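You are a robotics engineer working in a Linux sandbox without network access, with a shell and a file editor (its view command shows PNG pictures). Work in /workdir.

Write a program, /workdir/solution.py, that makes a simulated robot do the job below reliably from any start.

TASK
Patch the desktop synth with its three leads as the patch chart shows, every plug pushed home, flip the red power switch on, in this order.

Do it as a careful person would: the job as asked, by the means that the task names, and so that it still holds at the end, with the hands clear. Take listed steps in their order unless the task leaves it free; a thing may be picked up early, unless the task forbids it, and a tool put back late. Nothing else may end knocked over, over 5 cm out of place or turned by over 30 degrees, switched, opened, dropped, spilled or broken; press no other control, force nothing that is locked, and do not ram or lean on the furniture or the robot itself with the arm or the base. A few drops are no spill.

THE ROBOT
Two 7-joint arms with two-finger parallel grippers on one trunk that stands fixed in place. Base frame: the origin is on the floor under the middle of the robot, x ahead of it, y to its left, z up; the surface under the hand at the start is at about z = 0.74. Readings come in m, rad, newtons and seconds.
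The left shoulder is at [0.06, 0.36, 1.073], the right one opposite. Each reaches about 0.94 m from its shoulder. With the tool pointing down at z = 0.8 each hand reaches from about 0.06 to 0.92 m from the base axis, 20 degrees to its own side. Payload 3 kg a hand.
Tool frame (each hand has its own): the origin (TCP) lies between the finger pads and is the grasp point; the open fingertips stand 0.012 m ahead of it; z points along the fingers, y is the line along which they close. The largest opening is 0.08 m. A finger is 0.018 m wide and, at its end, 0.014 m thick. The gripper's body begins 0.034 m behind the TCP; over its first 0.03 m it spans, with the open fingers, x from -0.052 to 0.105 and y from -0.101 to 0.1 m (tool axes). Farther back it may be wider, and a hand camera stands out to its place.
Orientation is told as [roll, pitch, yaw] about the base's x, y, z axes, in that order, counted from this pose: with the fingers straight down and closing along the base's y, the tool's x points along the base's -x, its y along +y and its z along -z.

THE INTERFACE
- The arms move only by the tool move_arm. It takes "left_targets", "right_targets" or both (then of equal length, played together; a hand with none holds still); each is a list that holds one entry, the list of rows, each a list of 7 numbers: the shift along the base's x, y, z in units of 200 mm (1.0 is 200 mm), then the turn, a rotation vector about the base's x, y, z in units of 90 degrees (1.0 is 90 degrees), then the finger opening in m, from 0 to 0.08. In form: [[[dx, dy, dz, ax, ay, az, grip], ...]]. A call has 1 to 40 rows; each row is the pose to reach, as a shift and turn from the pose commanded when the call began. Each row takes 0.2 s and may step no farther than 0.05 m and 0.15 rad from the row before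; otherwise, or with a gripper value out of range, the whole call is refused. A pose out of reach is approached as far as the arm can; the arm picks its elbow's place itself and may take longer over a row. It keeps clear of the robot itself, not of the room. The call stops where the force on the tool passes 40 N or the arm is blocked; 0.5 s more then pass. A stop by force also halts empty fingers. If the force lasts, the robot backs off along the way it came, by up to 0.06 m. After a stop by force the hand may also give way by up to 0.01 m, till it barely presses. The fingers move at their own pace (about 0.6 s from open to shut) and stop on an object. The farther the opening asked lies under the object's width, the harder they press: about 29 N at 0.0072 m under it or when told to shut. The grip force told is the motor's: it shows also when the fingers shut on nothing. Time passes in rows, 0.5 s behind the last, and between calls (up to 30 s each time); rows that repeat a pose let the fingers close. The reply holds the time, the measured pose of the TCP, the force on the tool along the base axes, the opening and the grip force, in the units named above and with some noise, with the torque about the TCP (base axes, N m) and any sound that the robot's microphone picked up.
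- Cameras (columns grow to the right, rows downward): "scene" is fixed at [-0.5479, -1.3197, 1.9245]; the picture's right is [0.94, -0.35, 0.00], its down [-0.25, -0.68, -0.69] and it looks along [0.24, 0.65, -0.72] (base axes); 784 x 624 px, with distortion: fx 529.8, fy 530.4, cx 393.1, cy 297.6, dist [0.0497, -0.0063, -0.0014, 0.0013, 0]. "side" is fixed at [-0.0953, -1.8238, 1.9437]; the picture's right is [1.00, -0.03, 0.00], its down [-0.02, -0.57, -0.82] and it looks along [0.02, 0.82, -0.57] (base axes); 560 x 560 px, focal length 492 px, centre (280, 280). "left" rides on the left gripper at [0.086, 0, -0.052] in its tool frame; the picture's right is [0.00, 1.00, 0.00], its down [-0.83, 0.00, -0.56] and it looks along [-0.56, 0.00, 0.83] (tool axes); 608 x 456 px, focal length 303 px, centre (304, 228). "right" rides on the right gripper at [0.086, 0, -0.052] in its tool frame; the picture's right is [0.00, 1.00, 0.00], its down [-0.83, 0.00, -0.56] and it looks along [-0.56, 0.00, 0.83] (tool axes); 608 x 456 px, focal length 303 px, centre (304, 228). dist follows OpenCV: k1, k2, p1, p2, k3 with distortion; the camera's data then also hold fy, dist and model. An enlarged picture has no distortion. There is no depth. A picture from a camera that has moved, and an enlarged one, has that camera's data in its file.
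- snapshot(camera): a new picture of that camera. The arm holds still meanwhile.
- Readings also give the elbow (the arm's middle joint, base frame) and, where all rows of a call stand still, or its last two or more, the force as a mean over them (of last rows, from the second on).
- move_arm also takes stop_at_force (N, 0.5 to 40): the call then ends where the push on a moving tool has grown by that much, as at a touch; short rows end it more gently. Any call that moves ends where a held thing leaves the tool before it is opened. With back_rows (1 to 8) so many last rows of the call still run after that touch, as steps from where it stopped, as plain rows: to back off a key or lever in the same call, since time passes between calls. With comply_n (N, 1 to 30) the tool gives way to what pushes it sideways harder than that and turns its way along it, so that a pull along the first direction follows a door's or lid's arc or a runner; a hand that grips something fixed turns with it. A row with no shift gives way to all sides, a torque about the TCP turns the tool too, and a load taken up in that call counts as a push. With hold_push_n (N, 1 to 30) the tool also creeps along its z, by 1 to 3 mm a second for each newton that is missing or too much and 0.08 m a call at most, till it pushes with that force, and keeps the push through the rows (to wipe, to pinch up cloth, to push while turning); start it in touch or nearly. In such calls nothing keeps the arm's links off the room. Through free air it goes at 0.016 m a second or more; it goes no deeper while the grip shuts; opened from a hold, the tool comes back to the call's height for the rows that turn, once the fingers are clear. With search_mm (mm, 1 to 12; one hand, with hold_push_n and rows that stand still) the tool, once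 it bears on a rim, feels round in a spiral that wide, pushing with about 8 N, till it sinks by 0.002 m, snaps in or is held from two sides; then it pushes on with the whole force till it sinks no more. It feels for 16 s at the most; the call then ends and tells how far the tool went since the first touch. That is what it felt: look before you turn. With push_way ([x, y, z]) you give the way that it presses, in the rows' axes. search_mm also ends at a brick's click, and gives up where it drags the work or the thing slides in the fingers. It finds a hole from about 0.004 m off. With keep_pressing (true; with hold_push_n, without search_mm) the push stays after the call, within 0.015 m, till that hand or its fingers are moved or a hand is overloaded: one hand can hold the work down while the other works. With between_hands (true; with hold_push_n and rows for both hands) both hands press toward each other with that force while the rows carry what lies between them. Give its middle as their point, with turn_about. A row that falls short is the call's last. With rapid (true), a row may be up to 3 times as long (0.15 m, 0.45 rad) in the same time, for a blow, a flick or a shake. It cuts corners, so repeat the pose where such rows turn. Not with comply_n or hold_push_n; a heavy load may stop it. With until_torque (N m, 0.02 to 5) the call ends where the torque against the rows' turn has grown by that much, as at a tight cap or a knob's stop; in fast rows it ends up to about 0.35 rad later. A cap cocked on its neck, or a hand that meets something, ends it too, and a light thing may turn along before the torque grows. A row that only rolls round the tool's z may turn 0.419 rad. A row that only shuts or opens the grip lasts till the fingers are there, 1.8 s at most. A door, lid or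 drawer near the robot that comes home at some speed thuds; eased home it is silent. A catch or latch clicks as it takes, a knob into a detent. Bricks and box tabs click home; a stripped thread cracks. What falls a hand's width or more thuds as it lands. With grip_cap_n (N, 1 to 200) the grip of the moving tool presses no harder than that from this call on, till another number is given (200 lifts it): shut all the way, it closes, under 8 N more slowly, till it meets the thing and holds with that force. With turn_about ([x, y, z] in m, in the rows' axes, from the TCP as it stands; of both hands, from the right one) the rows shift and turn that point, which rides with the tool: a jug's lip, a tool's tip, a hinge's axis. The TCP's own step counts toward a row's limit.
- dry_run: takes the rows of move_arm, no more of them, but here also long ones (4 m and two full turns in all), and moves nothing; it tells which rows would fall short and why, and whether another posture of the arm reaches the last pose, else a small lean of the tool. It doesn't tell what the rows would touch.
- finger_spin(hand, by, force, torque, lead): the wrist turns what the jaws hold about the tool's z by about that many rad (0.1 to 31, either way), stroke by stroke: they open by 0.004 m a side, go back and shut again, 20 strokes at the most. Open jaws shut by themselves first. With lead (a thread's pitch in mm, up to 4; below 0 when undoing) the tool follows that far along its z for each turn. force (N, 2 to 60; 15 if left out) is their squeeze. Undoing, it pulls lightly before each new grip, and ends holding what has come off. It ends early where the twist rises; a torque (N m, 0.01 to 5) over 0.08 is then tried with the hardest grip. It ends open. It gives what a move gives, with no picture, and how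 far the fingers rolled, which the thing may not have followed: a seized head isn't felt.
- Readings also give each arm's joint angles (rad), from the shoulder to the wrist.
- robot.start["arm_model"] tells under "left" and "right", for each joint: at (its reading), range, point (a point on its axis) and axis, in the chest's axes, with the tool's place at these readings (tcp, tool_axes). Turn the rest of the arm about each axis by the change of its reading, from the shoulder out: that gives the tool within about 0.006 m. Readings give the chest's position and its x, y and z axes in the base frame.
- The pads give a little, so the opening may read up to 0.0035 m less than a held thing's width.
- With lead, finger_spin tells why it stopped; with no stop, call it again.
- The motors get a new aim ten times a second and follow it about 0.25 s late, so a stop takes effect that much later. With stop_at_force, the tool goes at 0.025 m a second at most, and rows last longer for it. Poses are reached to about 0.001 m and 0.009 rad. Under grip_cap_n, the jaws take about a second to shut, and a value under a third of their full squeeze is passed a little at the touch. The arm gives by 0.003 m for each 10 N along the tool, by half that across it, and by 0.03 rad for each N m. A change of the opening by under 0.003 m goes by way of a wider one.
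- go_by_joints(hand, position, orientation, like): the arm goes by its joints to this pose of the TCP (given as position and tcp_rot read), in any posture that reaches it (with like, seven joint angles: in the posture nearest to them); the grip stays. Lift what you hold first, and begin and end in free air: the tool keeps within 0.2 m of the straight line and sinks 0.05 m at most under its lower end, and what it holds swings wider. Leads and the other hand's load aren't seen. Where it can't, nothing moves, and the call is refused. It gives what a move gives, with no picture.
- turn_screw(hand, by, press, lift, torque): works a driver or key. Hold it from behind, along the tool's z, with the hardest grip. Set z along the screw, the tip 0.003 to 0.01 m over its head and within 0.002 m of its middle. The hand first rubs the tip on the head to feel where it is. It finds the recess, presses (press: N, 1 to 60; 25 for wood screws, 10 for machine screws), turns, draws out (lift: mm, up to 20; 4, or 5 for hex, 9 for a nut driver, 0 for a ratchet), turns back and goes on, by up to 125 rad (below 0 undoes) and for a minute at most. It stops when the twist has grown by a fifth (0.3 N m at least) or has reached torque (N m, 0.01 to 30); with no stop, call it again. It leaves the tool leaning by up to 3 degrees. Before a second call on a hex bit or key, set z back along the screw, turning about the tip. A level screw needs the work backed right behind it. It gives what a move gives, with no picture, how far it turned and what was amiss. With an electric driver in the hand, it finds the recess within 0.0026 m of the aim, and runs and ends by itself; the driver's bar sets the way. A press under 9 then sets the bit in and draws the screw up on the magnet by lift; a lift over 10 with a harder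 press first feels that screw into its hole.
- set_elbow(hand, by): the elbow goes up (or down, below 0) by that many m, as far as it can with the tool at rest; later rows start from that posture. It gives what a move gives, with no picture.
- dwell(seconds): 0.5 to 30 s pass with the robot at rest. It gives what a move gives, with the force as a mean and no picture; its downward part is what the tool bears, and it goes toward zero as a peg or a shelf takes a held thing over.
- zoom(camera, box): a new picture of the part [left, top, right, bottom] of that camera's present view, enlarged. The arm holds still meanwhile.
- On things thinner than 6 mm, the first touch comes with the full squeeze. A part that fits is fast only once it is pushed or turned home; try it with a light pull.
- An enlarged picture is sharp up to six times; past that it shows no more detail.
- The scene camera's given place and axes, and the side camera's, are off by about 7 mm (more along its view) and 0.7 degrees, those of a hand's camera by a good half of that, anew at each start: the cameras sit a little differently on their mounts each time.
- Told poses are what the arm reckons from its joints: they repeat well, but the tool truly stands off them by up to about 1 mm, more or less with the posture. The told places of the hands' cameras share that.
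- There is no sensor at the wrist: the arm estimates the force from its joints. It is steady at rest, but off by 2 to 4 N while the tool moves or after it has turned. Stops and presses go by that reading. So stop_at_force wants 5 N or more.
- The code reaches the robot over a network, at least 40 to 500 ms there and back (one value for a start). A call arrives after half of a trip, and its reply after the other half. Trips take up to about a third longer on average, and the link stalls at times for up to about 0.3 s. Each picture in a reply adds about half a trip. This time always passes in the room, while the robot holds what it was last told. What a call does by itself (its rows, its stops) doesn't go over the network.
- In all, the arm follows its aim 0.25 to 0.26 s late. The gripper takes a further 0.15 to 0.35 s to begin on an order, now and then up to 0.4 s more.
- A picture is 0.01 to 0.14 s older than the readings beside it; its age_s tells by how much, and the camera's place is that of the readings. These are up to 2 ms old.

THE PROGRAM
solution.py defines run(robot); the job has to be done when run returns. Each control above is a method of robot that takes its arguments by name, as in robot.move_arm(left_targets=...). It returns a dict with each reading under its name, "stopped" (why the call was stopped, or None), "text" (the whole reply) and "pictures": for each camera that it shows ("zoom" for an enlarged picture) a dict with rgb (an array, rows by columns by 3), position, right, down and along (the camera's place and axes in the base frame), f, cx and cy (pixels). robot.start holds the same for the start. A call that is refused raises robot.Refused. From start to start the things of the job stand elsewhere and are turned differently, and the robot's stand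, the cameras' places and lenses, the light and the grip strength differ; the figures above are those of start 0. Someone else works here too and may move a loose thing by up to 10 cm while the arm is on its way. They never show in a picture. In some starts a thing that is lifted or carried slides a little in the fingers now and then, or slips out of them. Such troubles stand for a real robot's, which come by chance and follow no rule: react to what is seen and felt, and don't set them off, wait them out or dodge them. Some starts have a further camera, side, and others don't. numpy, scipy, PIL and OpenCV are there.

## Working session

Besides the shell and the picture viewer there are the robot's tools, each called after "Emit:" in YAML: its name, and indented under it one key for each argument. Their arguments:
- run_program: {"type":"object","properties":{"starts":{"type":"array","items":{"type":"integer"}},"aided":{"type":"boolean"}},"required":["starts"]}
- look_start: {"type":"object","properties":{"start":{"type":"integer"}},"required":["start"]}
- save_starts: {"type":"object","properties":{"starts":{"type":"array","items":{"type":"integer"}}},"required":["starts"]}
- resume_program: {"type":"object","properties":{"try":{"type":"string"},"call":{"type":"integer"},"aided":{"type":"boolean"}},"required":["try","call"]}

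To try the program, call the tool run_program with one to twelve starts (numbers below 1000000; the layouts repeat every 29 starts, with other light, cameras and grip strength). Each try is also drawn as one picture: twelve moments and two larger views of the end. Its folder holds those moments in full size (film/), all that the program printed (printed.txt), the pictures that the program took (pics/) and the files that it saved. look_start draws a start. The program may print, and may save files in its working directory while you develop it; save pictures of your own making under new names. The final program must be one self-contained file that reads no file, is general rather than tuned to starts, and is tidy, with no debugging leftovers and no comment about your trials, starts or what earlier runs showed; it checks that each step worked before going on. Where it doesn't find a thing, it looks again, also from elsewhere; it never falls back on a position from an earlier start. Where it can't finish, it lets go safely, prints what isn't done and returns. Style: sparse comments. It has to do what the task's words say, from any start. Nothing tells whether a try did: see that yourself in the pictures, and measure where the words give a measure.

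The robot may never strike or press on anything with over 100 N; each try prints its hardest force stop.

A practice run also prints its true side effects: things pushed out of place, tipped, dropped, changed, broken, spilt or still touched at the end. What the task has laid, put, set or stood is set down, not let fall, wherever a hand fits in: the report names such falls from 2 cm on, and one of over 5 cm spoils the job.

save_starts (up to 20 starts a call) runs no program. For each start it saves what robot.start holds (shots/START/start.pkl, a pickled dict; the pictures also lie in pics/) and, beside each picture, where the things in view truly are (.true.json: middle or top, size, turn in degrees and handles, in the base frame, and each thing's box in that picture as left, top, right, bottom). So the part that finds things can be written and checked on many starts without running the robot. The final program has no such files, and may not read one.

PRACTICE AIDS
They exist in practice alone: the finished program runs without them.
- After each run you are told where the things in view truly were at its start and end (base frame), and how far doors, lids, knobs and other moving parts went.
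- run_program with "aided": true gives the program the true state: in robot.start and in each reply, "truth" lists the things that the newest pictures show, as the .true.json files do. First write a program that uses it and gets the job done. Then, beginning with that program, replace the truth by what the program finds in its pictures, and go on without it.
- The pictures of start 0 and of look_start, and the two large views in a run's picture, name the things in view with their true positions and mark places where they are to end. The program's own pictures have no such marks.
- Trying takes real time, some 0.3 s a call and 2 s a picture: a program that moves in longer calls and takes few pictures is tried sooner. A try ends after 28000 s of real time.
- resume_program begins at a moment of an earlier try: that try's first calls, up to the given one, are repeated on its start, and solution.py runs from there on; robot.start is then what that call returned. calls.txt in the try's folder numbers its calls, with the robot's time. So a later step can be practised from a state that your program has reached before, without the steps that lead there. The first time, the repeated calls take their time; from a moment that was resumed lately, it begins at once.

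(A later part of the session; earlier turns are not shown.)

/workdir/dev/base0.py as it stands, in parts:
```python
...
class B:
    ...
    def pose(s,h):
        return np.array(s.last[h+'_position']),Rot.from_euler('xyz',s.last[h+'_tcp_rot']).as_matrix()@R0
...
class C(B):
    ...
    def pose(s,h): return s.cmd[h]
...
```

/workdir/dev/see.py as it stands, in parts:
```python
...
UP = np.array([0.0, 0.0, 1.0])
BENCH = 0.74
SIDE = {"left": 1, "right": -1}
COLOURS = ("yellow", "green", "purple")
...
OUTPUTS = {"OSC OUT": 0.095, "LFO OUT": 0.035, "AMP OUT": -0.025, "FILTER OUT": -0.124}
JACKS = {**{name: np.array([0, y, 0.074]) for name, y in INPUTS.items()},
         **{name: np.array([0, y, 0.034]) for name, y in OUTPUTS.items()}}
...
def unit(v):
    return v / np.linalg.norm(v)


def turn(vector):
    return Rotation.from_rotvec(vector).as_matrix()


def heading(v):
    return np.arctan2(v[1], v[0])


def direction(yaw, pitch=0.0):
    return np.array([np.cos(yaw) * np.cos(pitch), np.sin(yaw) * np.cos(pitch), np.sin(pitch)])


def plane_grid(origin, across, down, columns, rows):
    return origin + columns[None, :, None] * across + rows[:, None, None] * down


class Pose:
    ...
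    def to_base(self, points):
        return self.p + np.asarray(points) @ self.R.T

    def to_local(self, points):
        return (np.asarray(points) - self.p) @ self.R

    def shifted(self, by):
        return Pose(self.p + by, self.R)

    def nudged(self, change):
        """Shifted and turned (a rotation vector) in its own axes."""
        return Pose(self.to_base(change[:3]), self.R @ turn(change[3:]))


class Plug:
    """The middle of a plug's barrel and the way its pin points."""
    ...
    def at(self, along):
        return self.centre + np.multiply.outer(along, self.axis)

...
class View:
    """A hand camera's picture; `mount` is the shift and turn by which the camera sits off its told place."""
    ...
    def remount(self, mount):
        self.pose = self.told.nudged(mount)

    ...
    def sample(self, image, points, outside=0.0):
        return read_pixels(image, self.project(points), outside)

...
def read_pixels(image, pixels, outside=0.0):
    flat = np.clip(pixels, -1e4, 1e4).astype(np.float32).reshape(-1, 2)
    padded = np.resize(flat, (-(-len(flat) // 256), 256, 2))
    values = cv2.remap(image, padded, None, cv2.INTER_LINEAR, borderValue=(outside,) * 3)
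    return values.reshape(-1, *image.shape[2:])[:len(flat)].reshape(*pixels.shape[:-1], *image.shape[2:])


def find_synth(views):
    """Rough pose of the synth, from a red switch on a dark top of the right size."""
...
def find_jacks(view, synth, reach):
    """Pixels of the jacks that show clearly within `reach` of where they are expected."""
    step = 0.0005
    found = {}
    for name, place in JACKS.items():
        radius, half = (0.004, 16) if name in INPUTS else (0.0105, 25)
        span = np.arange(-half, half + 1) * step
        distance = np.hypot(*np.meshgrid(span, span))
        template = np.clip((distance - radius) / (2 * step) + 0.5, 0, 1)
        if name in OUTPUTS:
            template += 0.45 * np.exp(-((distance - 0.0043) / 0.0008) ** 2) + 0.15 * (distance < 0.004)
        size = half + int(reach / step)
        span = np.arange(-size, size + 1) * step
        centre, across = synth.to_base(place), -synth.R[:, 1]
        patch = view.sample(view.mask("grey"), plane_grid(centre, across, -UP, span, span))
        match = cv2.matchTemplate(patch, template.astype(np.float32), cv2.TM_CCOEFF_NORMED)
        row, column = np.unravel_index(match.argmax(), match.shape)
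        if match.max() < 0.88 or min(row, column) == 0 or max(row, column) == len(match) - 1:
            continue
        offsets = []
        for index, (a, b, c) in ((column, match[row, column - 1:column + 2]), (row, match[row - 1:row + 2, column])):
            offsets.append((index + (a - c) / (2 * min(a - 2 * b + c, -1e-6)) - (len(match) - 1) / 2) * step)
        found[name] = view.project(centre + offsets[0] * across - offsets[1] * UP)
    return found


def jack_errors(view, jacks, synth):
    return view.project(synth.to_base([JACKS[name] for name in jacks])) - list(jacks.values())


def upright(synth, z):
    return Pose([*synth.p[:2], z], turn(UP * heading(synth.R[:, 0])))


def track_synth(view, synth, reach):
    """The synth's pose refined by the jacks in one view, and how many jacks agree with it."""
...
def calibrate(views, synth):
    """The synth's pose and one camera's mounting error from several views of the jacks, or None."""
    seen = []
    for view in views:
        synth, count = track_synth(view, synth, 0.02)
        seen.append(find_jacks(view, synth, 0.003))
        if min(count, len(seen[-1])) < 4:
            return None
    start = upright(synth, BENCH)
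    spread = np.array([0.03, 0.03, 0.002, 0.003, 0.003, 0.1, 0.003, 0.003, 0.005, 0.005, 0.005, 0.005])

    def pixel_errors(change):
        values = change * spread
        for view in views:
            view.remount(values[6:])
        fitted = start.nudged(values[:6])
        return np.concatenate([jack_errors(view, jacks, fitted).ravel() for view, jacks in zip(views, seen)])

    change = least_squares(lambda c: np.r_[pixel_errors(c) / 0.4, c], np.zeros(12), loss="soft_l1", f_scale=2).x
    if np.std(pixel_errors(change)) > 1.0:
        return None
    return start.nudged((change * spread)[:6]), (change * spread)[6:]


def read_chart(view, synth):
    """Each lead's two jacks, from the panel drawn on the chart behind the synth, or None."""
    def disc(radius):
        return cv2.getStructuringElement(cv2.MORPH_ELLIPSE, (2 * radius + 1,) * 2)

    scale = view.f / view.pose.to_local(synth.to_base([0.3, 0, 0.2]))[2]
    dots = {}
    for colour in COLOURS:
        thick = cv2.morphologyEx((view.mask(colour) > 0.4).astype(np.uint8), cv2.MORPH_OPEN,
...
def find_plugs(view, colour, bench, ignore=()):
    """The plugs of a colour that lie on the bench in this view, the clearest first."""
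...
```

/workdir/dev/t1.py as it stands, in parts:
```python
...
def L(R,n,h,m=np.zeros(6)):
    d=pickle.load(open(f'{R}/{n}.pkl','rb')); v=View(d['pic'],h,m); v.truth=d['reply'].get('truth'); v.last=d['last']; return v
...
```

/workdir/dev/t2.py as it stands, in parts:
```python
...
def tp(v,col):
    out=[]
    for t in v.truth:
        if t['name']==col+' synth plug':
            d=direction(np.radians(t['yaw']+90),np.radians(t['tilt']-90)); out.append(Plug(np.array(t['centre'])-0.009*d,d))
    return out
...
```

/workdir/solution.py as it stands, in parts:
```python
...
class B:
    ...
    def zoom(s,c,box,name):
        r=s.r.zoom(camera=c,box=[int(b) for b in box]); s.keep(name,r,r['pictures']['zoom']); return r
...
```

View /workdir/v/a.png

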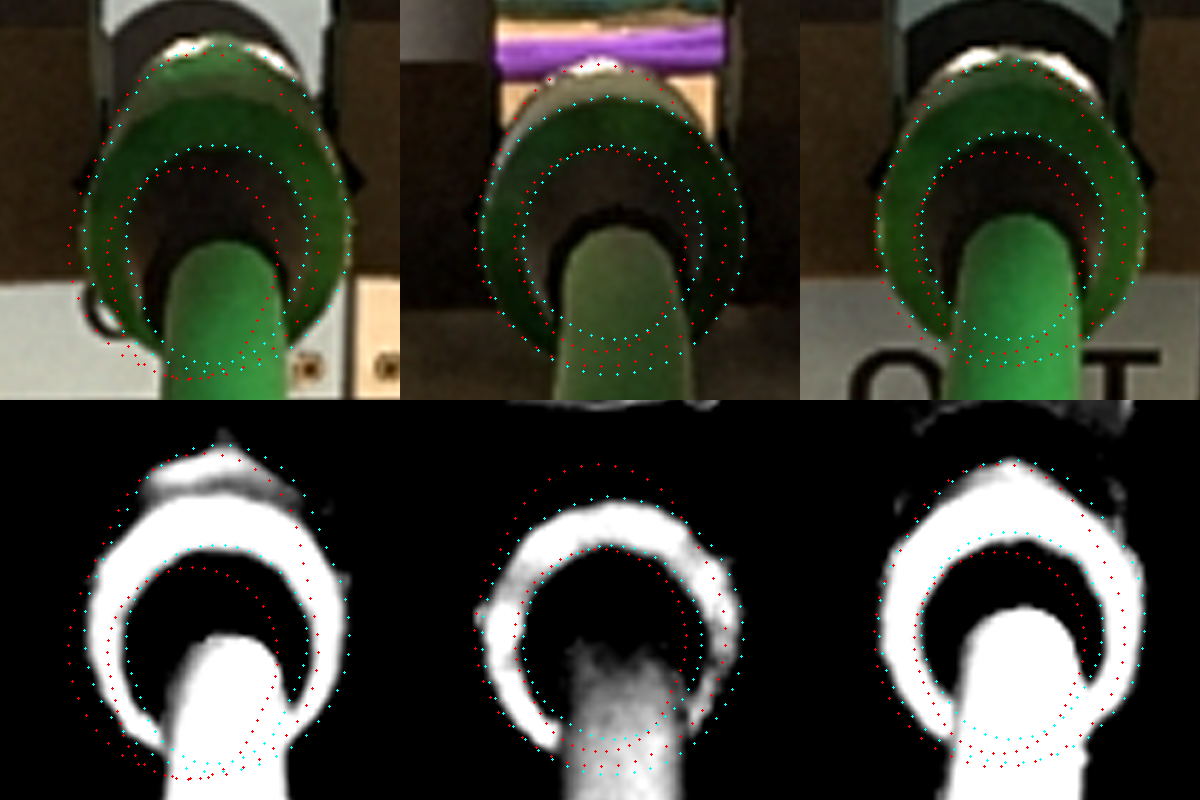

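```bash
cd /workdir; cat >> dev/see.py <<'E'


def fit_held_plug(view, colour, guess):
    """A plug between the fingers, seen from the side, and a score up to 2. It is sought in the guess's upright plane."""
    step, half = 0.00025, 0.07
    sight = unit(guess.centre - view.pose.p)
    upward = unit(np.cross(guess.axis, sight))
    upward *= np.sign(upward[2])
    span = np.arange(-half, half + step / 2, step)
    grid = plane_grid(guess.centre, guess.axis, upward, span, span)
    mask = view.sample(view.mask(colour), grid)
    shades = np.log(view.sample(view.rgb, grid) + 12)

    def points(alongs, heights):
        return np.array([a + 1j * h for a in alongs for h in heights]) * 0.001

    front = points((11, 13, 15), (-5.5, -3, 0, 3, 5.5))
    rear = points((-15.5, -14), (-5, -3))
    around = np.r_[points((11, 13, 15), (-7.5, 7.5)), points((19, 20), (-5, -2, 0, 2, 5)), points((-20, -24), (-2, 0, 2))]
    pin_edges = points(range(19, 45, 2), (-3.15, 3.15))
    barrel_edges = points((10, 12, 14, 15), (-6.5, 6.5))
    boot_edges = np.r_[points((-20,), (-4.1, 4.1)), points((-23,), (-3.75, 3.75)), points((-26,), (-3.4, 3.4))]

    best = np.zeros(3)
    for blur, widths, counts in ((2.5, (0.012, 0.009, 0.42), (17, 25, 25)), (1.5, (0.002, 0.0015, 0.06), (9, 13, 13)),
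                                 (1.0, (0.0005, 0.0004, 0.015), (5, 9, 9))):
        slope = np.linalg.norm(np.gradient(cv2.GaussianBlur(shades, (0, 0), blur), axis=0), axis=2) * blur
        edge, soft = slope / (slope + 0.15), cv2.GaussianBlur(mask, (0, 0), 1.5 * blur)
        trials = best + np.array(list(itertools.product(*(np.linspace(-w, w, n) for w, n in zip(widths, counts)))))

        def mean(image, shape):
            moved = shape * np.exp(1j * trials[:, 2:]) + trials[:, :1] + 1j * trials[:, 1:2]
            return read_pixels(image, (np.stack([moved.real, moved.imag], -1) + half) / step).mean(1)

        scores = (0.8 * mean(soft, front) + 0.2 * mean(soft, rear) - 0.8 * mean(soft, around)
                  + mean(edge, np.r_[pin_edges, barrel_edges, boot_edges]))
        best = trials[scores.argmax()]
    across = unit(np.cross(UP, guess.axis))
    rise = upward - sight * (upward @ across) / (sight @ across)
    return Plug(guess.at(best[0]) + best[1] * rise, guess.axis + np.tan(best[2]) * rise), scores.max()
E
python3 - <<'E'
s=open('/workdir/dev/see.py').read()
s=s.replace('''        if name in OUTPUTS:
            template += 0.45 * np.exp(-((distance - 0.0043) / 0.0008) ** 2) + 0.15 * (distance < 0.004)
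''','''        weight = np.abs(distance - radius) < 0.003
''').replace("else (0.0105, 25)","else (0.0105, 27)").replace('''cv2.TM_CCOEFF_NORMED)
''','''cv2.TM_CCOEFF_NORMED, mask=weight.astype(np.uint8))
        match = np.where(np.abs(match) <= 1, match, 0)
''').replace("match.max() < 0.88","match.max() < 0.85")
open('/workdir/dev/see.py','w').write(s)
E
cat > dev/t4.py <<'E'
from t3 import *
R='runs/002_start0'; P0=Pose([.681,.045,.74],np.eye(3))
sy,m=calibrate([L(R,n,'left') for n in 'ab'],P0); print(sy.p*1000,m*1000)
R='runs/004_start0'
for n in ('a0','a1','a2'):
    v=L(R,n,'left',m); t=tp(v,'green')[0]; t0=time.time()
    p,q=fit_held_plug(v,'green',Plug(t.centre+[.003,0,.003],t.axis*[1,1,0]+[0,0,-.1]))
    s2,c=track_synth(v,sy,.008)
    print(n,(p.centre-t.centre)*1000,(p.tip-t.tip)*1000,np.degrees(np.arcsin([p.axis[2],t.axis[2]])),q,c,(s2.p-sy.p)*1000,time.time()-t0)
R='runs/003_start0'
sy,m=calibrate([L(R,f'c{i}','right') for i in range(6)],P0)
for R,n in ((R,'g6'),(R,'g1'),('runs/004_start0','a3')):
    v=L(R,n,'right',m); j=find_jacks(v,sy,.008); print(list(j),jack_errors(v,j,sy).T)
E
python3 dev/t4.py; python3 dev/t2.py | grep ^runs
```

```text
[678.8   48.07 739.47] [  0.03  -3.73   2.47   5.23  22.28 -11.77]
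a0 [ 3.11 -0.   -0.94] [ 3.11 -0.   -1.14] [1.76 2.  ] 1.6011779 0 [0. 0. 0.] 0.12200212478637695
a1 [ 3.83 -0.03 -1.37] [ 3.82 -0.03 -0.92] [1.54 1.  ] 1.5807784 0 [0. 0. 0.] 0.09989356994628906
a2 [ 4.93 -0.03 -0.72] [ 4.93 -0.03 -0.98] [-0.32  0.  ] 1.2522663 0 [0. 0. 0.] 0.10534095764160156
['OSC PITCH', 'OSC OUT', 'AMP OUT'] [[-0.81 -0.47  0.09]
 [ 0.74 -0.04 -0.29]]
['OSC OUT', 'LFO OUT'] [[-1.   -1.78]
 [ 0.3   0.28]]
['OSC OUT', 'AMP OUT'] [[-1.35 -7.13]
 [-1.56 -1.14]]
runs/005_start13 left [ 0.82 -1.11 -0.43] [ 0.16 -0.04 -0.86] [-0.83 -0.47  5.1 ] [-0.04 -0.42 -0.32]
runs/005_start13 right [-0.02  0.53  0.23] [-0.13 -0.03 -0.93] [-2.72  0.46 -0.64] [ 0.7  -0.02  0.11]
runs/005_start14 left [ 1.22 -0.49 -0.23] [ 0.06 -0.05 -3.93] [ 0.64 -0.73  7.55] [-0.07  0.02 -0.08]
runs/005_start14 right [ 1.28  0.5  -0.06] [ 0.06 -0.07 -3.91] [ 3.35 -2.44 -0.56] [ 0.16  0.25 -0.17]
runs/005_start2 left [-0.47 -0.65 -0.67] [ 0.04 -0.02 -0.19] [-1.54 -3.24 -8.32] [-0.    0.2  -0.06]
runs/005_start2 right [-0.68  0.85 -0.19] [-0.02 -0.01 -0.21] [-0.01 -1.76  1.7 ] [ 0.25  0.2  -0.15]
runs/005_start3 left [-0.94 -0.28  0.04] [ 0.13  0.02 -3.78] [1.89 0.39 9.65] [-0.    0.07 -0.1 ]
runs/005_start3 right [0.28 0.48 0.13] [ 0.13 -0.09 -3.8 ] [-3.17 -6.26 -0.76] [-0.16  0.25  0.2 ]
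runs/005_start9 left [-1.52 -1.37 -3.93] [ 0.25  0.17 -9.82] [ 1.49 -1.62 -2.32] [ 0.33 -0.32  0.43]
runs/005_start9 right [-0.44  1.82  0.07] [-0.13 -0.04 -9.2 ] [ 4.86  1.99 -5.59] [0.38 0.11 0.07]
```

```bash
cd /workdir; python3 - <<'E'
s=open('/workdir/dev/see.py').read()
a=s.index('    start = upright(synth, BENCH)'); b=s.index('def read_chart')
s=s[:a]+'''    start = upright(synth, BENCH)
    # One row each for the synth, the camera's mount and the arm's own error in every view.
    spread = np.array([[0.03, 0.03, 0.0007, 0.002, 0.002, 0.1], [0.003, 0.003, 0.006, 0.005, 0.005, 0.005]]
                      + [[0.0004] * 3 + [0.001] * 3] * len(views))

    def pixel_errors(change):
        values = change.reshape(spread.shape) * spread
        for view, slack in zip(views, values[2:]):
            view.remount(values[1] + slack)
        fitted = start.nudged(values[0])
        return np.concatenate([jack_errors(view, jacks, fitted).ravel() for view, jacks in zip(views, seen)])

    change = least_squares(lambda c: np.r_[pixel_errors(c) / 0.2, c], np.zeros(spread.size), loss="soft_l1", f_scale=2).x
    if np.median(np.abs(pixel_errors(change))) > 0.4 or np.abs(change[12:]).max() > 6:
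        return None
    values = change.reshape(spread.shape) * spread
    return start.nudged(values[0]), values[1]


'''+s[b:]
open('/workdir/dev/see.py','w').write(s)
E
python3 dev/t2.py | grep -E "^runs|plug_purple"
cat > dev/rig.py <<'E'


TOOL_DOWN = np.diag([-1.0, 1.0, -1.0])
CAMERA = Pose([0.087, 0, -0.052], np.array([[0, 1, 0], [-0.827, 0, -0.562], [-0.562, 0, 0.827]]).T)


def hand_pose(position, yaw=0.0, lean=0.0, roll=0.0):
    """The fingers point down and `lean` toward `yaw`; the camera trails behind them."""
    return Pose(position, Rotation.from_euler("ZXY", [yaw, roll, -lean]).as_matrix() @ TOOL_DOWN)


def rotation_between(start, end):
    return Rotation.from_matrix(end.R @ start.R.T).as_rotvec()


class Arms:
    """Moves the hands to poses in the base frame and takes their pictures."""

    def __init__(self, robot):
        self.robot = robot
        self.reply = robot.start
        self.aim = {hand: self.pose(hand) for hand in SIDE}
        self.grip = {hand: min(0.08, self.width(hand)) for hand in SIDE}
        self.mount = {hand: np.zeros(6) for hand in SIDE}
        self.heard = ""

    def pose(self, hand):
        axes = Rotation.from_euler("xyz", self.reply[hand + "_tcp_rot"]).as_matrix() @ TOOL_DOWN
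        return Pose(self.reply[hand + "_position"], axes)

    def width(self, hand):
        return self.reply[hand + "_width"]

    def force(self, hand):
        return np.array(self.reply[hand + "_ft_force"])

    def steps(self, hand, waypoints, step, angle):
        poses, start = [], self.aim[hand]
        for end in waypoints:
            rotation = rotation_between(start, end)
            count = int(np.ceil(max(np.linalg.norm(end.p - start.p) / step, np.linalg.norm(rotation) / angle)))
            poses += [Pose(start.p + (end.p - start.p) * k / count, turn(rotation * k / count) @ start.R)
                      for k in range(1, count + 1)]
            start = end
        return poses or [start]

    def move_together(self, paths, step=0.04, angle=0.14, settle=0, **options):
        """Follow each hand's waypoints; tells whether the hands got there."""
        poses = {hand: self.steps(hand, path, step, angle) for hand, path in paths.items()}
        length = max(map(len, poses.values())) + settle
        poses = {hand: path + path[-1:] * (length - len(path)) for hand, path in poses.items()}
        for first in range(0, length, 40):
            targets = {}
            for hand, path in poses.items():
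                start = self.aim[hand]
                targets[hand + "_targets"] = [[
                    np.r_[(pose.p - start.p) / 0.2, rotation_between(start, pose) / (np.pi / 2), self.grip[hand]].tolist()
                    for pose in path[first:first + 40]]]
                self.aim[hand] = path[first:first + 40][-1]
            self.reply = self.robot.move_arm(**targets, **options)
            self.heard += "".join(line for line in self.reply["text"].splitlines() if line.startswith("heard"))
            short = [hand for hand in poses if self.reply["stopped"] or self.is_short(hand)]
            if short:
                self.aim.update({hand: self.pose(hand) for hand in short})
                return False
        return True

    def is_short(self, hand):
        pose, aim = self.pose(hand), self.aim[hand]
        return np.linalg.norm(pose.p - aim.p) > 0.009 or np.linalg.norm(rotation_between(pose, aim)) > 0.06

    def move(self, hand, *waypoints, grip=None, **options):
        if grip is not None:
            self.grip[hand] = grip
        return self.move_together({hand: waypoints}, **options)

    def look(self, hand):
        return View(self.robot.snapshot(camera=hand)["pictures"][hand], hand, self.mount[hand])

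    def look_closely(self, hand, point, half_width):
        local = CAMERA.to_local(self.pose(hand).to_local(point))
        lens = self.robot.start["pictures"][hand]
        size = np.array(lens["rgb"].shape[1::-1])
        half = size / size[0] * np.clip(lens["f"] * half_width / local[2], size[0] / 12, size[0] / 2.2)
        centre = np.clip(size / 2 + lens["f"] * local[:2] / local[2], half, size - half)
        box = np.r_[centre - half, centre + half].round().astype(int).tolist()
        return View(self.robot.zoom(camera=hand, box=box)["pictures"]["zoom"], hand, self.mount[hand])
E
cat > dev/hook.py <<'E'


# ---- development hooks
import pickle as _pk, inspect as _in, traceback as _tb
np.set_printoptions(precision=1,suppress=True,linewidth=220)
_log=open('log.txt','w',buffering=1)
def log(*a): print(*a,file=_log)
def _who():
    return '<'.join([f.function for f in _in.stack(0)[2:9] if f.function not in('move','move_together','call','look','look_closely','run','_run','<module>','main')][:2])
class _Spy:
    def __init__(s,r): s._r=r; s.start=r.start; s.Refused=r.Refused; s.n=0; s.last=r.start; s.truth=r.start.get('truth'); s.seen={}; s.arms=None
    def __getattr__(s,name):
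        def call(**kw):
            s.n+=1
            try: r=getattr(s._r,name)(**kw)
            except Exception as e: log(s.n,name,'REFUSED',e); raise
            s.truth=r.get('truth')
            if name in('snapshot','zoom'):
                P=list(r['pictures'].values())[0]; h=kw['camera']
                _pk.dump(dict(pic=P,hand=h,mount=s.arms.mount.get(h) if s.arms else None,reply={'truth':s.truth},last={k:v for k,v in s.last.items() if k not in('pictures','truth')}),open(f'p{s.n:03d}.pkl','wb'))
                log(s.n,name,h,_who())
            elif 't' in r:
                s.last=r
                for h in [h for h in SIDE if h+'_targets' in kw or kw.get('hand')==h] or SIDE:
                    log(s.n,'t%.0f'%r['t'],_who(),h[0],np.array(r[h+'_position'])*1000,np.degrees(r[h+'_tcp_rot']),'F',r[h+'_ft_force'],'w%.1f'%(r[h+'_width']*1000),'STOP '+r['stopped'] if r['stopped'] else '')
                ex=[l for l in r['text'].split('\n') if not l.startswith(('left_','right_','chest','t:','left joints allow','right joints allow','head pan'))]
                if ex: log('    !!',ex)
            else: log(s.n,name,r['text'])
            for k in [c+' synth plug' for c in COLOURS]+['desktop synth']:
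                v=[(t['centre'],t['yaw'],t['tilt']) for t in s.truth or [] if t['name']==k]
                if v and not all(x in s.seen.get(k,[]) for x in v): log('    T',k[:7],v); s.seen[k]=v
            return r
        return call
_init=Arms.__init__
def _i(self,robot): _init(self,robot); robot.arms=self
Arms.__init__=_i
_run=run
def run(robot):
    global SPY
    SPY=_Spy(robot)
    try: _run(SPY)
    except Exception: log(_tb.format_exc()); raise
E
cat > dev/e5.py <<'E'
LEAN=np.radians(30)
def run(robot):
    A=Arms(robot); rad=np.radians
    park={h:hand_pose([0.45,0.4*s,1.05]) for h,s in SIDE.items()}
    S=find_synth([View(robot.start['pictures'][h],h,np.zeros(6)) for h in SIDE]); yaw=heading(S.R[:,0]); SY={}
    A.move('right',park['right'])
    for h,s in SIDE.items():
        vs=[]
        for p,l,y in [((-0.07,0,0.08),30,0),((-0.07,0.09*s,0.14),25,-35*s),((-0.05,0,0.16),0,0)]:
            A.move(h,hand_pose(S.to_base(p),yaw+rad(y),rad(l)),settle=3); vs.append(A.look(h))
        S,A.mount[h]=calibrate(vs,S); SY[h]=S
        if h=='left': A.move(h,hand_pose(S.to_base([-0.12,0.3,0.2]),yaw-rad(90),LEAN))
    def truth(col):
        out=[]
        for t in robot.truth:
            if t['name']==col+' synth plug':
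                d=direction(rad(t['yaw']+90),rad(t['tilt']-90)); out.append(Plug(np.array(t['centre'])-0.009*d,d))
        return out
    def at(h,z): return Pose([*A.aim[h].p[:2],z],A.aim[h].R)
    def pick(h,col,key):
        t=min(truth(col),key=key); y=heading(t.axis); g=hand_pose([*t.at(-0.007)[:2],0.7548],y,LEAN)
        A.move(h,at(h,0.93),hand_pose([*t.at(-0.01)[:2],0.90],y,0),settle=2,grip=0.08)
        v=A.look(h); ps=find_plugs(v,col,0.74); log('found',[(p.centre-t.centre)*1000 for p in ps])
        A.move(h,g.shifted(UP*0.1),g.shifted(UP*0.03),grip=0.028)
        A.move(h,g,step=0.006,stop_at_force=10); A.look('left')
        A.move(h,grip=0.0)
    def insert(h,col,name):
        o='left'; J=JACKS[name]; S=SY[h]; yaw=heading(S.R[:,0])
        A.move_together({h:[hand_pose(S.to_base(J+[-0.068,0,0.009]),yaw,LEAN)],o:[hand_pose(S.to_base([-0.08,J[1]+0.19,0.125]),yaw-rad(90),LEAN)]},settle=3,step=0.02)
        SY[h],c=track_synth(A.look(h),SY[h],0.012); S=SY[h]; P=A.pose(h)
        ax=P.R@[-np.cos(LEAN),0,np.sin(LEAN)]; g=Plug(P.p+0.007*ax-0.009*UP,ax)
        So,c2=track_synth(A.look(o),S,0.008)
        p,q=fit_held_plug(A.look_closely(o,g.centre+0.01*ax,0.06),col,g)
        t=min(truth(col),key=lambda t:np.linalg.norm(t.centre-g.centre))
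        log('held',c,c2,'obs-own',(So.to_base(J)-S.to_base(J))*1000,'q%.2f'%q,'vs guess',(p.tip-g.tip)*1000,'vs truth',(p.tip-t.tip)*1000,np.degrees(np.arcsin([p.axis[2],t.axis[2]])))
        n=S.R[:,0]; R=turn(np.cross(p.axis,n))@P.R; G=Pose(S.to_base(J)-R@P.to_local(p.tip),R)
        A.move(h,G.shifted(-0.004*n),step=0.005)
        A.move(h,G.shifted(0.012*n),step=0.0015,stop_at_force=8); log('depth',(A.pose(h).p-G.p)*1000)
        A.move(h,G.shifted(0.035*n),step=0.002,stop_at_force=15,settle=1); log('depth',(A.pose(h).p-G.p)*1000)
        SY[h],c=track_synth(A.look(h),SY[h],0.008); log('moved',c,(SY[h].to_base(J)-S.to_base(J))*1000)
        A.look_closely(o,S.to_base(J)-0.02*n,0.06)
        A.move(h,Pose(A.pose(h).p,A.aim[h].R)); A.move(h,grip=0.021)
        A.move_together({h:[A.aim[h].shifted(0.02*UP-0.008*n),A.aim[h].shifted(0.14*UP-0.03*n)],o:[hand_pose(S.to_base([-0.12,0.36,0.2]),yaw-rad(90),rad(20))]})
        A.look(o)
    h='right'; S=SY[h]; yaw=heading(S.R[:,0])
    front=lambda name,d,z:hand_pose(S.to_base([-d,JACKS[name][1],z]),yaw,LEAN)
    A.look(h); pick(h,'green',lambda t:t.centre[0])
    A.move(h,at(h,0.80),front('LFO OUT',0.12,0.07),step=0.02); insert(h,'green','LFO OUT')
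    A.move(h,hand_pose([0.6,-0.15,0.95])); A.look(h)
    pick(h,'yellow',lambda t:t.centre[1])
    A.move(h,at(h,0.79),hand_pose(S.to_base([-0.13,S.to_local(A.aim[h].p)[1],0.12]),yaw,LEAN),step=0.02)
    for z in (0.90,0.95,1.0): A.move(h,at(h,z),settle=2); A.look('left')
    A.move(h,front('OSC OUT',0.14,0.26),step=0.025); A.look('left')
    A.move(h,front('OSC OUT',0.14,0.06),step=0.02); A.look('left')
    insert(h,'yellow','OSC OUT')
    pick(h,'green',lambda t:t.centre[2])
    A.move(h,A.aim[h].shifted([-0.025,0,0.02]),A.aim[h].shifted([-0.03,0,0.07]),front('FILTER CUTOFF',0.08,0.085),step=0.02); insert(h,'green','FILTER CUTOFF')
    pick(h,'yellow',lambda t:t.centre[2])
    A.move(h,A.aim[h].shifted([-0.025,0,0.02]),A.aim[h].shifted([-0.03,0,0.11]),front('LFO OUT',0.085,0.13),step=0.02);A.look('left')
    A.move(h,front('FILTER IN',0.08,0.13),step=0.02); insert(h,'yellow','FILTER IN')
    A.move(h,hand_pose(S.to_base([-0.07,0,0.22]),yaw,-0.2),grip=0.08,settle=2); A.look(h)
E
cat dev/see.py dev/rig.py dev/e5.py dev/hook.py > solution.py
```

```text
runs/005_start13 left [ 0.78 -1.01 -0.04] [ 0.09 -0.04 -0.85] [-0.61 -0.22  4.82] [-0.04 -0.47 -0.38]
runs/005_start13 right [-0.17  0.59  0.09] [-0.01 -0.08 -0.84] [-3.31  0.14 -0.49] [0.67 0.15 0.14]
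   plug_purple ['p2/2 (0.8 -0.9 -1)(1.7 -0.7 0)'] 0.4
runs/005_start14 left [ 1.13 -0.49  0.01] [ 0.04 -0.04 -3.98] [ 0.87 -0.48  7.31] [-0.03 -0.04 -0.08]
runs/005_start14 right [ 1.29 -0.23  0.09] [ 0.01 -0.07 -4.02] [ 3.08 -2.17 -0.7 ] [ 0.2   0.16 -0.14]
   plug_purple ['p2/2 (1.0 -0.3 -1)(1.1 -0.4 -0)'] 0.4
runs/005_start2 left [-0.37 -0.35 -0.19] [ 0.01 -0.   -0.28] [-0.76 -2.83 -8.6 ] [-0.    0.1  -0.03]
runs/005_start2 right [-0.61  0.41  0.03] [-0.01 -0.03 -0.29] [-0.25 -1.77  1.67] [ 0.2   0.17 -0.1 ]
   plug_purple ['p2/2 (1.1 -0.1 -0)(1.3 -0.2 0)'] 0.3
runs/005_start3 left [-1.07 -0.23 -0.03] [ 0.04  0.04 -3.94] [2.9  0.06 9.64] [-0.06 -0.17 -0.07]
runs/005_start3 right [0.5  0.43 0.16] [-0.02 -0.04 -3.98] [-2.21 -5.58 -0.84] [-0.03  0.    0.2 ]
   plug_purple ['p2/2 (-1.3 -0.2 -0)(-1.7 -0.5 -0)'] 0.4
runs/005_start9 left [-1.   -0.5  -0.71] [ 0.03  0.03 -9.3 ] [ 0.98 -0.37 -3.3 ] [-0.01 -0.12 -0.01]
runs/005_start9 right [-0.65  0.87 -0.02] [-0.06 -0.07 -9.23] [ 3.71  1.68 -5.57] [0.36 0.18 0.13]
   plug_purple ['p3/2 (0.2 -0.4 0)(0.3 -0.0 -0)FALSE[1.05 0.24]'] 0.6
```

Emit:
run_program:
  starts: [0,11]
  aided: true

```text
start 0: the program ran to its end; ended at 147 s after 111 calls; force stops 0; side effects: none; picture: runs/006_start0/film.png
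truly, at the start (base frame, m): yellow synth lead middle [0.572, -0.215, 0.743]; yellow synth plug middle [0.688, -0.187, 0.747], turned -87.0 degrees; yellow synth plug middle [0.69, -0.229, 0.747], turned -87.0 degrees; green synth lead middle [0.546, -0.068, 0.743]; green synth plug middle [0.557, 0.05, 0.747], turned -16.0 degrees; green synth plug middle [0.598, 0.039, 0.747], turned -16.0 degrees; purple synth lead middle [0.606, 0.281, 0.743]; purple synth plug middle [0.721, 0.312, 0.747], turned -85.0 degrees; purple synth plug middle [0.725, 0.27, 0.747], turned -85.0 degrees; red power switch middle [0.72, -0.063, 0.856], turned to -14.0 degrees (shut -14.0, open 14.0); thumb nut middle [0.656, -0.437, 0.892], turned -90.0 degrees; valve guard middle [0.656, -0.505, 0.859], turned -90.0 degrees; desktop synth cutoff knob middle [0.746, -0.008, 0.86], turned to 75.0 degrees (shut -140.0, open 140.0)
truly, at the end (base frame, m): yellow synth lead middle [0.574, 0.066, 0.779]; yellow synth plug middle [0.663, -0.012, 0.814], turned -92.0 degrees; yellow synth plug middle [0.675, 0.14, 0.774], turned -91.0 degrees; green synth lead middle [0.56, 0.016, 0.778]; green synth plug middle [0.673, 0.081, 0.774], turned -91.0 degrees; green synth plug middle [0.671, -0.047, 0.814], turned -91.0 degrees; purple synth lead middle [0.606, 0.281, 0.743]; purple synth plug middle [0.721, 0.312, 0.747], turned -85.0 degrees; purple synth plug middle [0.725, 0.27, 0.747], turned -85.0 degrees; red power switch middle [0.72, -0.063, 0.856], turned to -14.0 degrees (shut -14.0, open 14.0); desktop synth volume knob middle [0.747, 0.044, 0.86], turned to -60.0 degrees (shut -140.0, open 140.0); desktop synth cutoff knob middle [0.746, -0.008, 0.86], turned to 75.0 degrees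 (shut -140.0, open 140.0); desktop synth speed knob middle [0.748, 0.099, 0.86], turned to 40.0 degrees (shut -140.0, open 140.0); desktop synth tune knob middle [0.749, 0.154, 0.86], turned to -20.0 degrees (shut -140.0, open 140.0); desktop synth middle [0.741, 0.044, 0.797], turned -91.0 degrees; teal band t-shirt middle [0.677, 0.584, 0.766], its own corners (two of the hem, then the upper outer ends) [[0.695, 0.576, 0.741], [0.661, 0.635, 0.741], [0.639, 0.671, 0.745], [0.743, 0.511, 0.741]], the middle of its top edge [0.677, 0.699, 0.741], 24% lying open
truly, parts that move: red power switch turns from -14 (shut) to 14 (open) degrees: -14 at the start, -14 to -14 on the way, -14 at the end; desktop synth cutoff knob turns from -140 (shut) to 140 (open) degrees: 75 at the start, 75 to 75 on the way, 75 at the end; preamp gain knob turns from -140 (shut) to 140 (open) degrees: -140 at the start, -140 to -140 on the way, -140 at the end; desktop synth volume knob turns from -140 (shut) to 140 (open) degrees: -60 at the start, -60 to -60 on the way, -60 at the end; desktop synth speed knob turns from -140 (shut) to 140 (open) degrees: 40 at the start, 40 to 40 on the way, 40 at the end; desktop synth tune knob turns from -140 (shut) to 140 (open) degrees: -20 at the start, -20 to -20 on the way, -20 at the end

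start 11: the program ran to its end; ended at 147 s after 111 calls; force stops 3, the hardest at 64 N; side effects: none; picture: runs/006_start11/film.png
truly, at the start (base frame, m): yellow synth lead middle [0.567, -0.228, 0.743]; yellow synth plug middle [0.686, -0.227, 0.747], turned -99.0 degrees; yellow synth plug middle [0.679, -0.268, 0.747], turned -99.0 degrees; green synth lead middle [0.477, -0.017, 0.743]; green synth plug middle [0.526, 0.092, 0.747], turned -35.0 degrees; green synth plug middle [0.56, 0.068, 0.747], turned -35.0 degrees; purple synth lead middle [0.52, 0.211, 0.743]; purple synth plug middle [0.633, 0.25, 0.747], turned -81.0 degrees; purple synth plug middle [0.639, 0.209, 0.747], turned -81.0 degrees; red power switch middle [0.696, -0.123, 0.856], turned to -14.0 degrees (shut -14.0, open 14.0); thumb nut middle [0.606, -0.487, 0.892], turned -90.0 degrees; desktop synth cutoff knob middle [0.725, -0.069, 0.86], turned to 75.0 degrees (shut -140.0, open 140.0); desktop synth tune knob middle [0.738, 0.092, 0.86], turned to -20.0 degrees (shut -140.0, open 140.0); valve guard middle [0.606, -0.555, 0.859], turned -90.0 degrees; scrap tray middle [0.62, -0.375, 0.754], turned -88.0 degrees; valve middle [0.606, -0.529, 0.828], turned -90.0 degrees
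truly, at the end (base frame, m): yellow synth lead middle [0.567, -0.228, 0.743]; yellow synth plug middle [0.686, -0.227, 0.747], turned -99.0 degrees; yellow synth plug middle [0.679, -0.268, 0.747], turned -99.0 degrees; green synth lead middle [0.543, 0.018, 0.751]; green synth plug middle [0.659, 0.025, 0.774], turned -95.0 degrees; green synth plug middle [0.641, 0.065, 0.747], turned -53.0 degrees; purple synth lead middle [0.52, 0.211, 0.743]; purple synth plug middle [0.633, 0.25, 0.747], turned -81.0 degrees; purple synth plug middle [0.639, 0.209, 0.747], turned -81.0 degrees; red power switch middle [0.696, -0.122, 0.856], turned to -14.0 degrees (shut -14.0, open 14.0); desktop synth volume knob middle [0.73, -0.016, 0.86], turned to -60.0 degrees (shut -140.0, open 140.0); desktop synth cutoff knob middle [0.726, -0.068, 0.86], turned to 75.0 degrees (shut -140.0, open 140.0); desktop synth speed knob middle [0.735, 0.039, 0.86], turned to 40.0 degrees (shut -140.0, open 140.0); desktop synth tune knob middle [0.739, 0.093, 0.86], turned to -20.0 degrees (shut -140.0, open 140.0); desktop synth middle [0.724, -0.016, 0.797], turned -95.0 degrees; teal band t-shirt middle [0.627, 0.534, 0.766], its own corners (two of the hem, then the upper outer ends) [[0.645, 0.527, 0.741], [0.611, 0.585, 0.741], [0.589, 0.621, 0.745], [0.693, 0.461, 0.741]], the middle of its top edge [0.626, 0.649, 0.741], 24% lying open
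truly, parts that move: red power switch turns from -14 (shut) to 14 (open) degrees: -14 at the start, -14 to -14 on the way, -14 at the end; desktop synth cutoff knob turns from -140 (shut) to 140 (open) degrees: 75 at the start, 75 to 75 on the way, 75 at the end; desktop synth tune knob turns from -140 (shut) to 140 (open) degrees: -20 at the start, -20 to -20 on the way, -20 at the end; desktop synth volume knob turns from -140 (shut) to 140 (open) degrees: -60 at the start, -60 to -60 on the way, -60 at the end; desktop synth speed knob turns from -140 (shut) to 140 (open) degrees: 40 at the start, 40 to 40 on the way, 40 at the end
```

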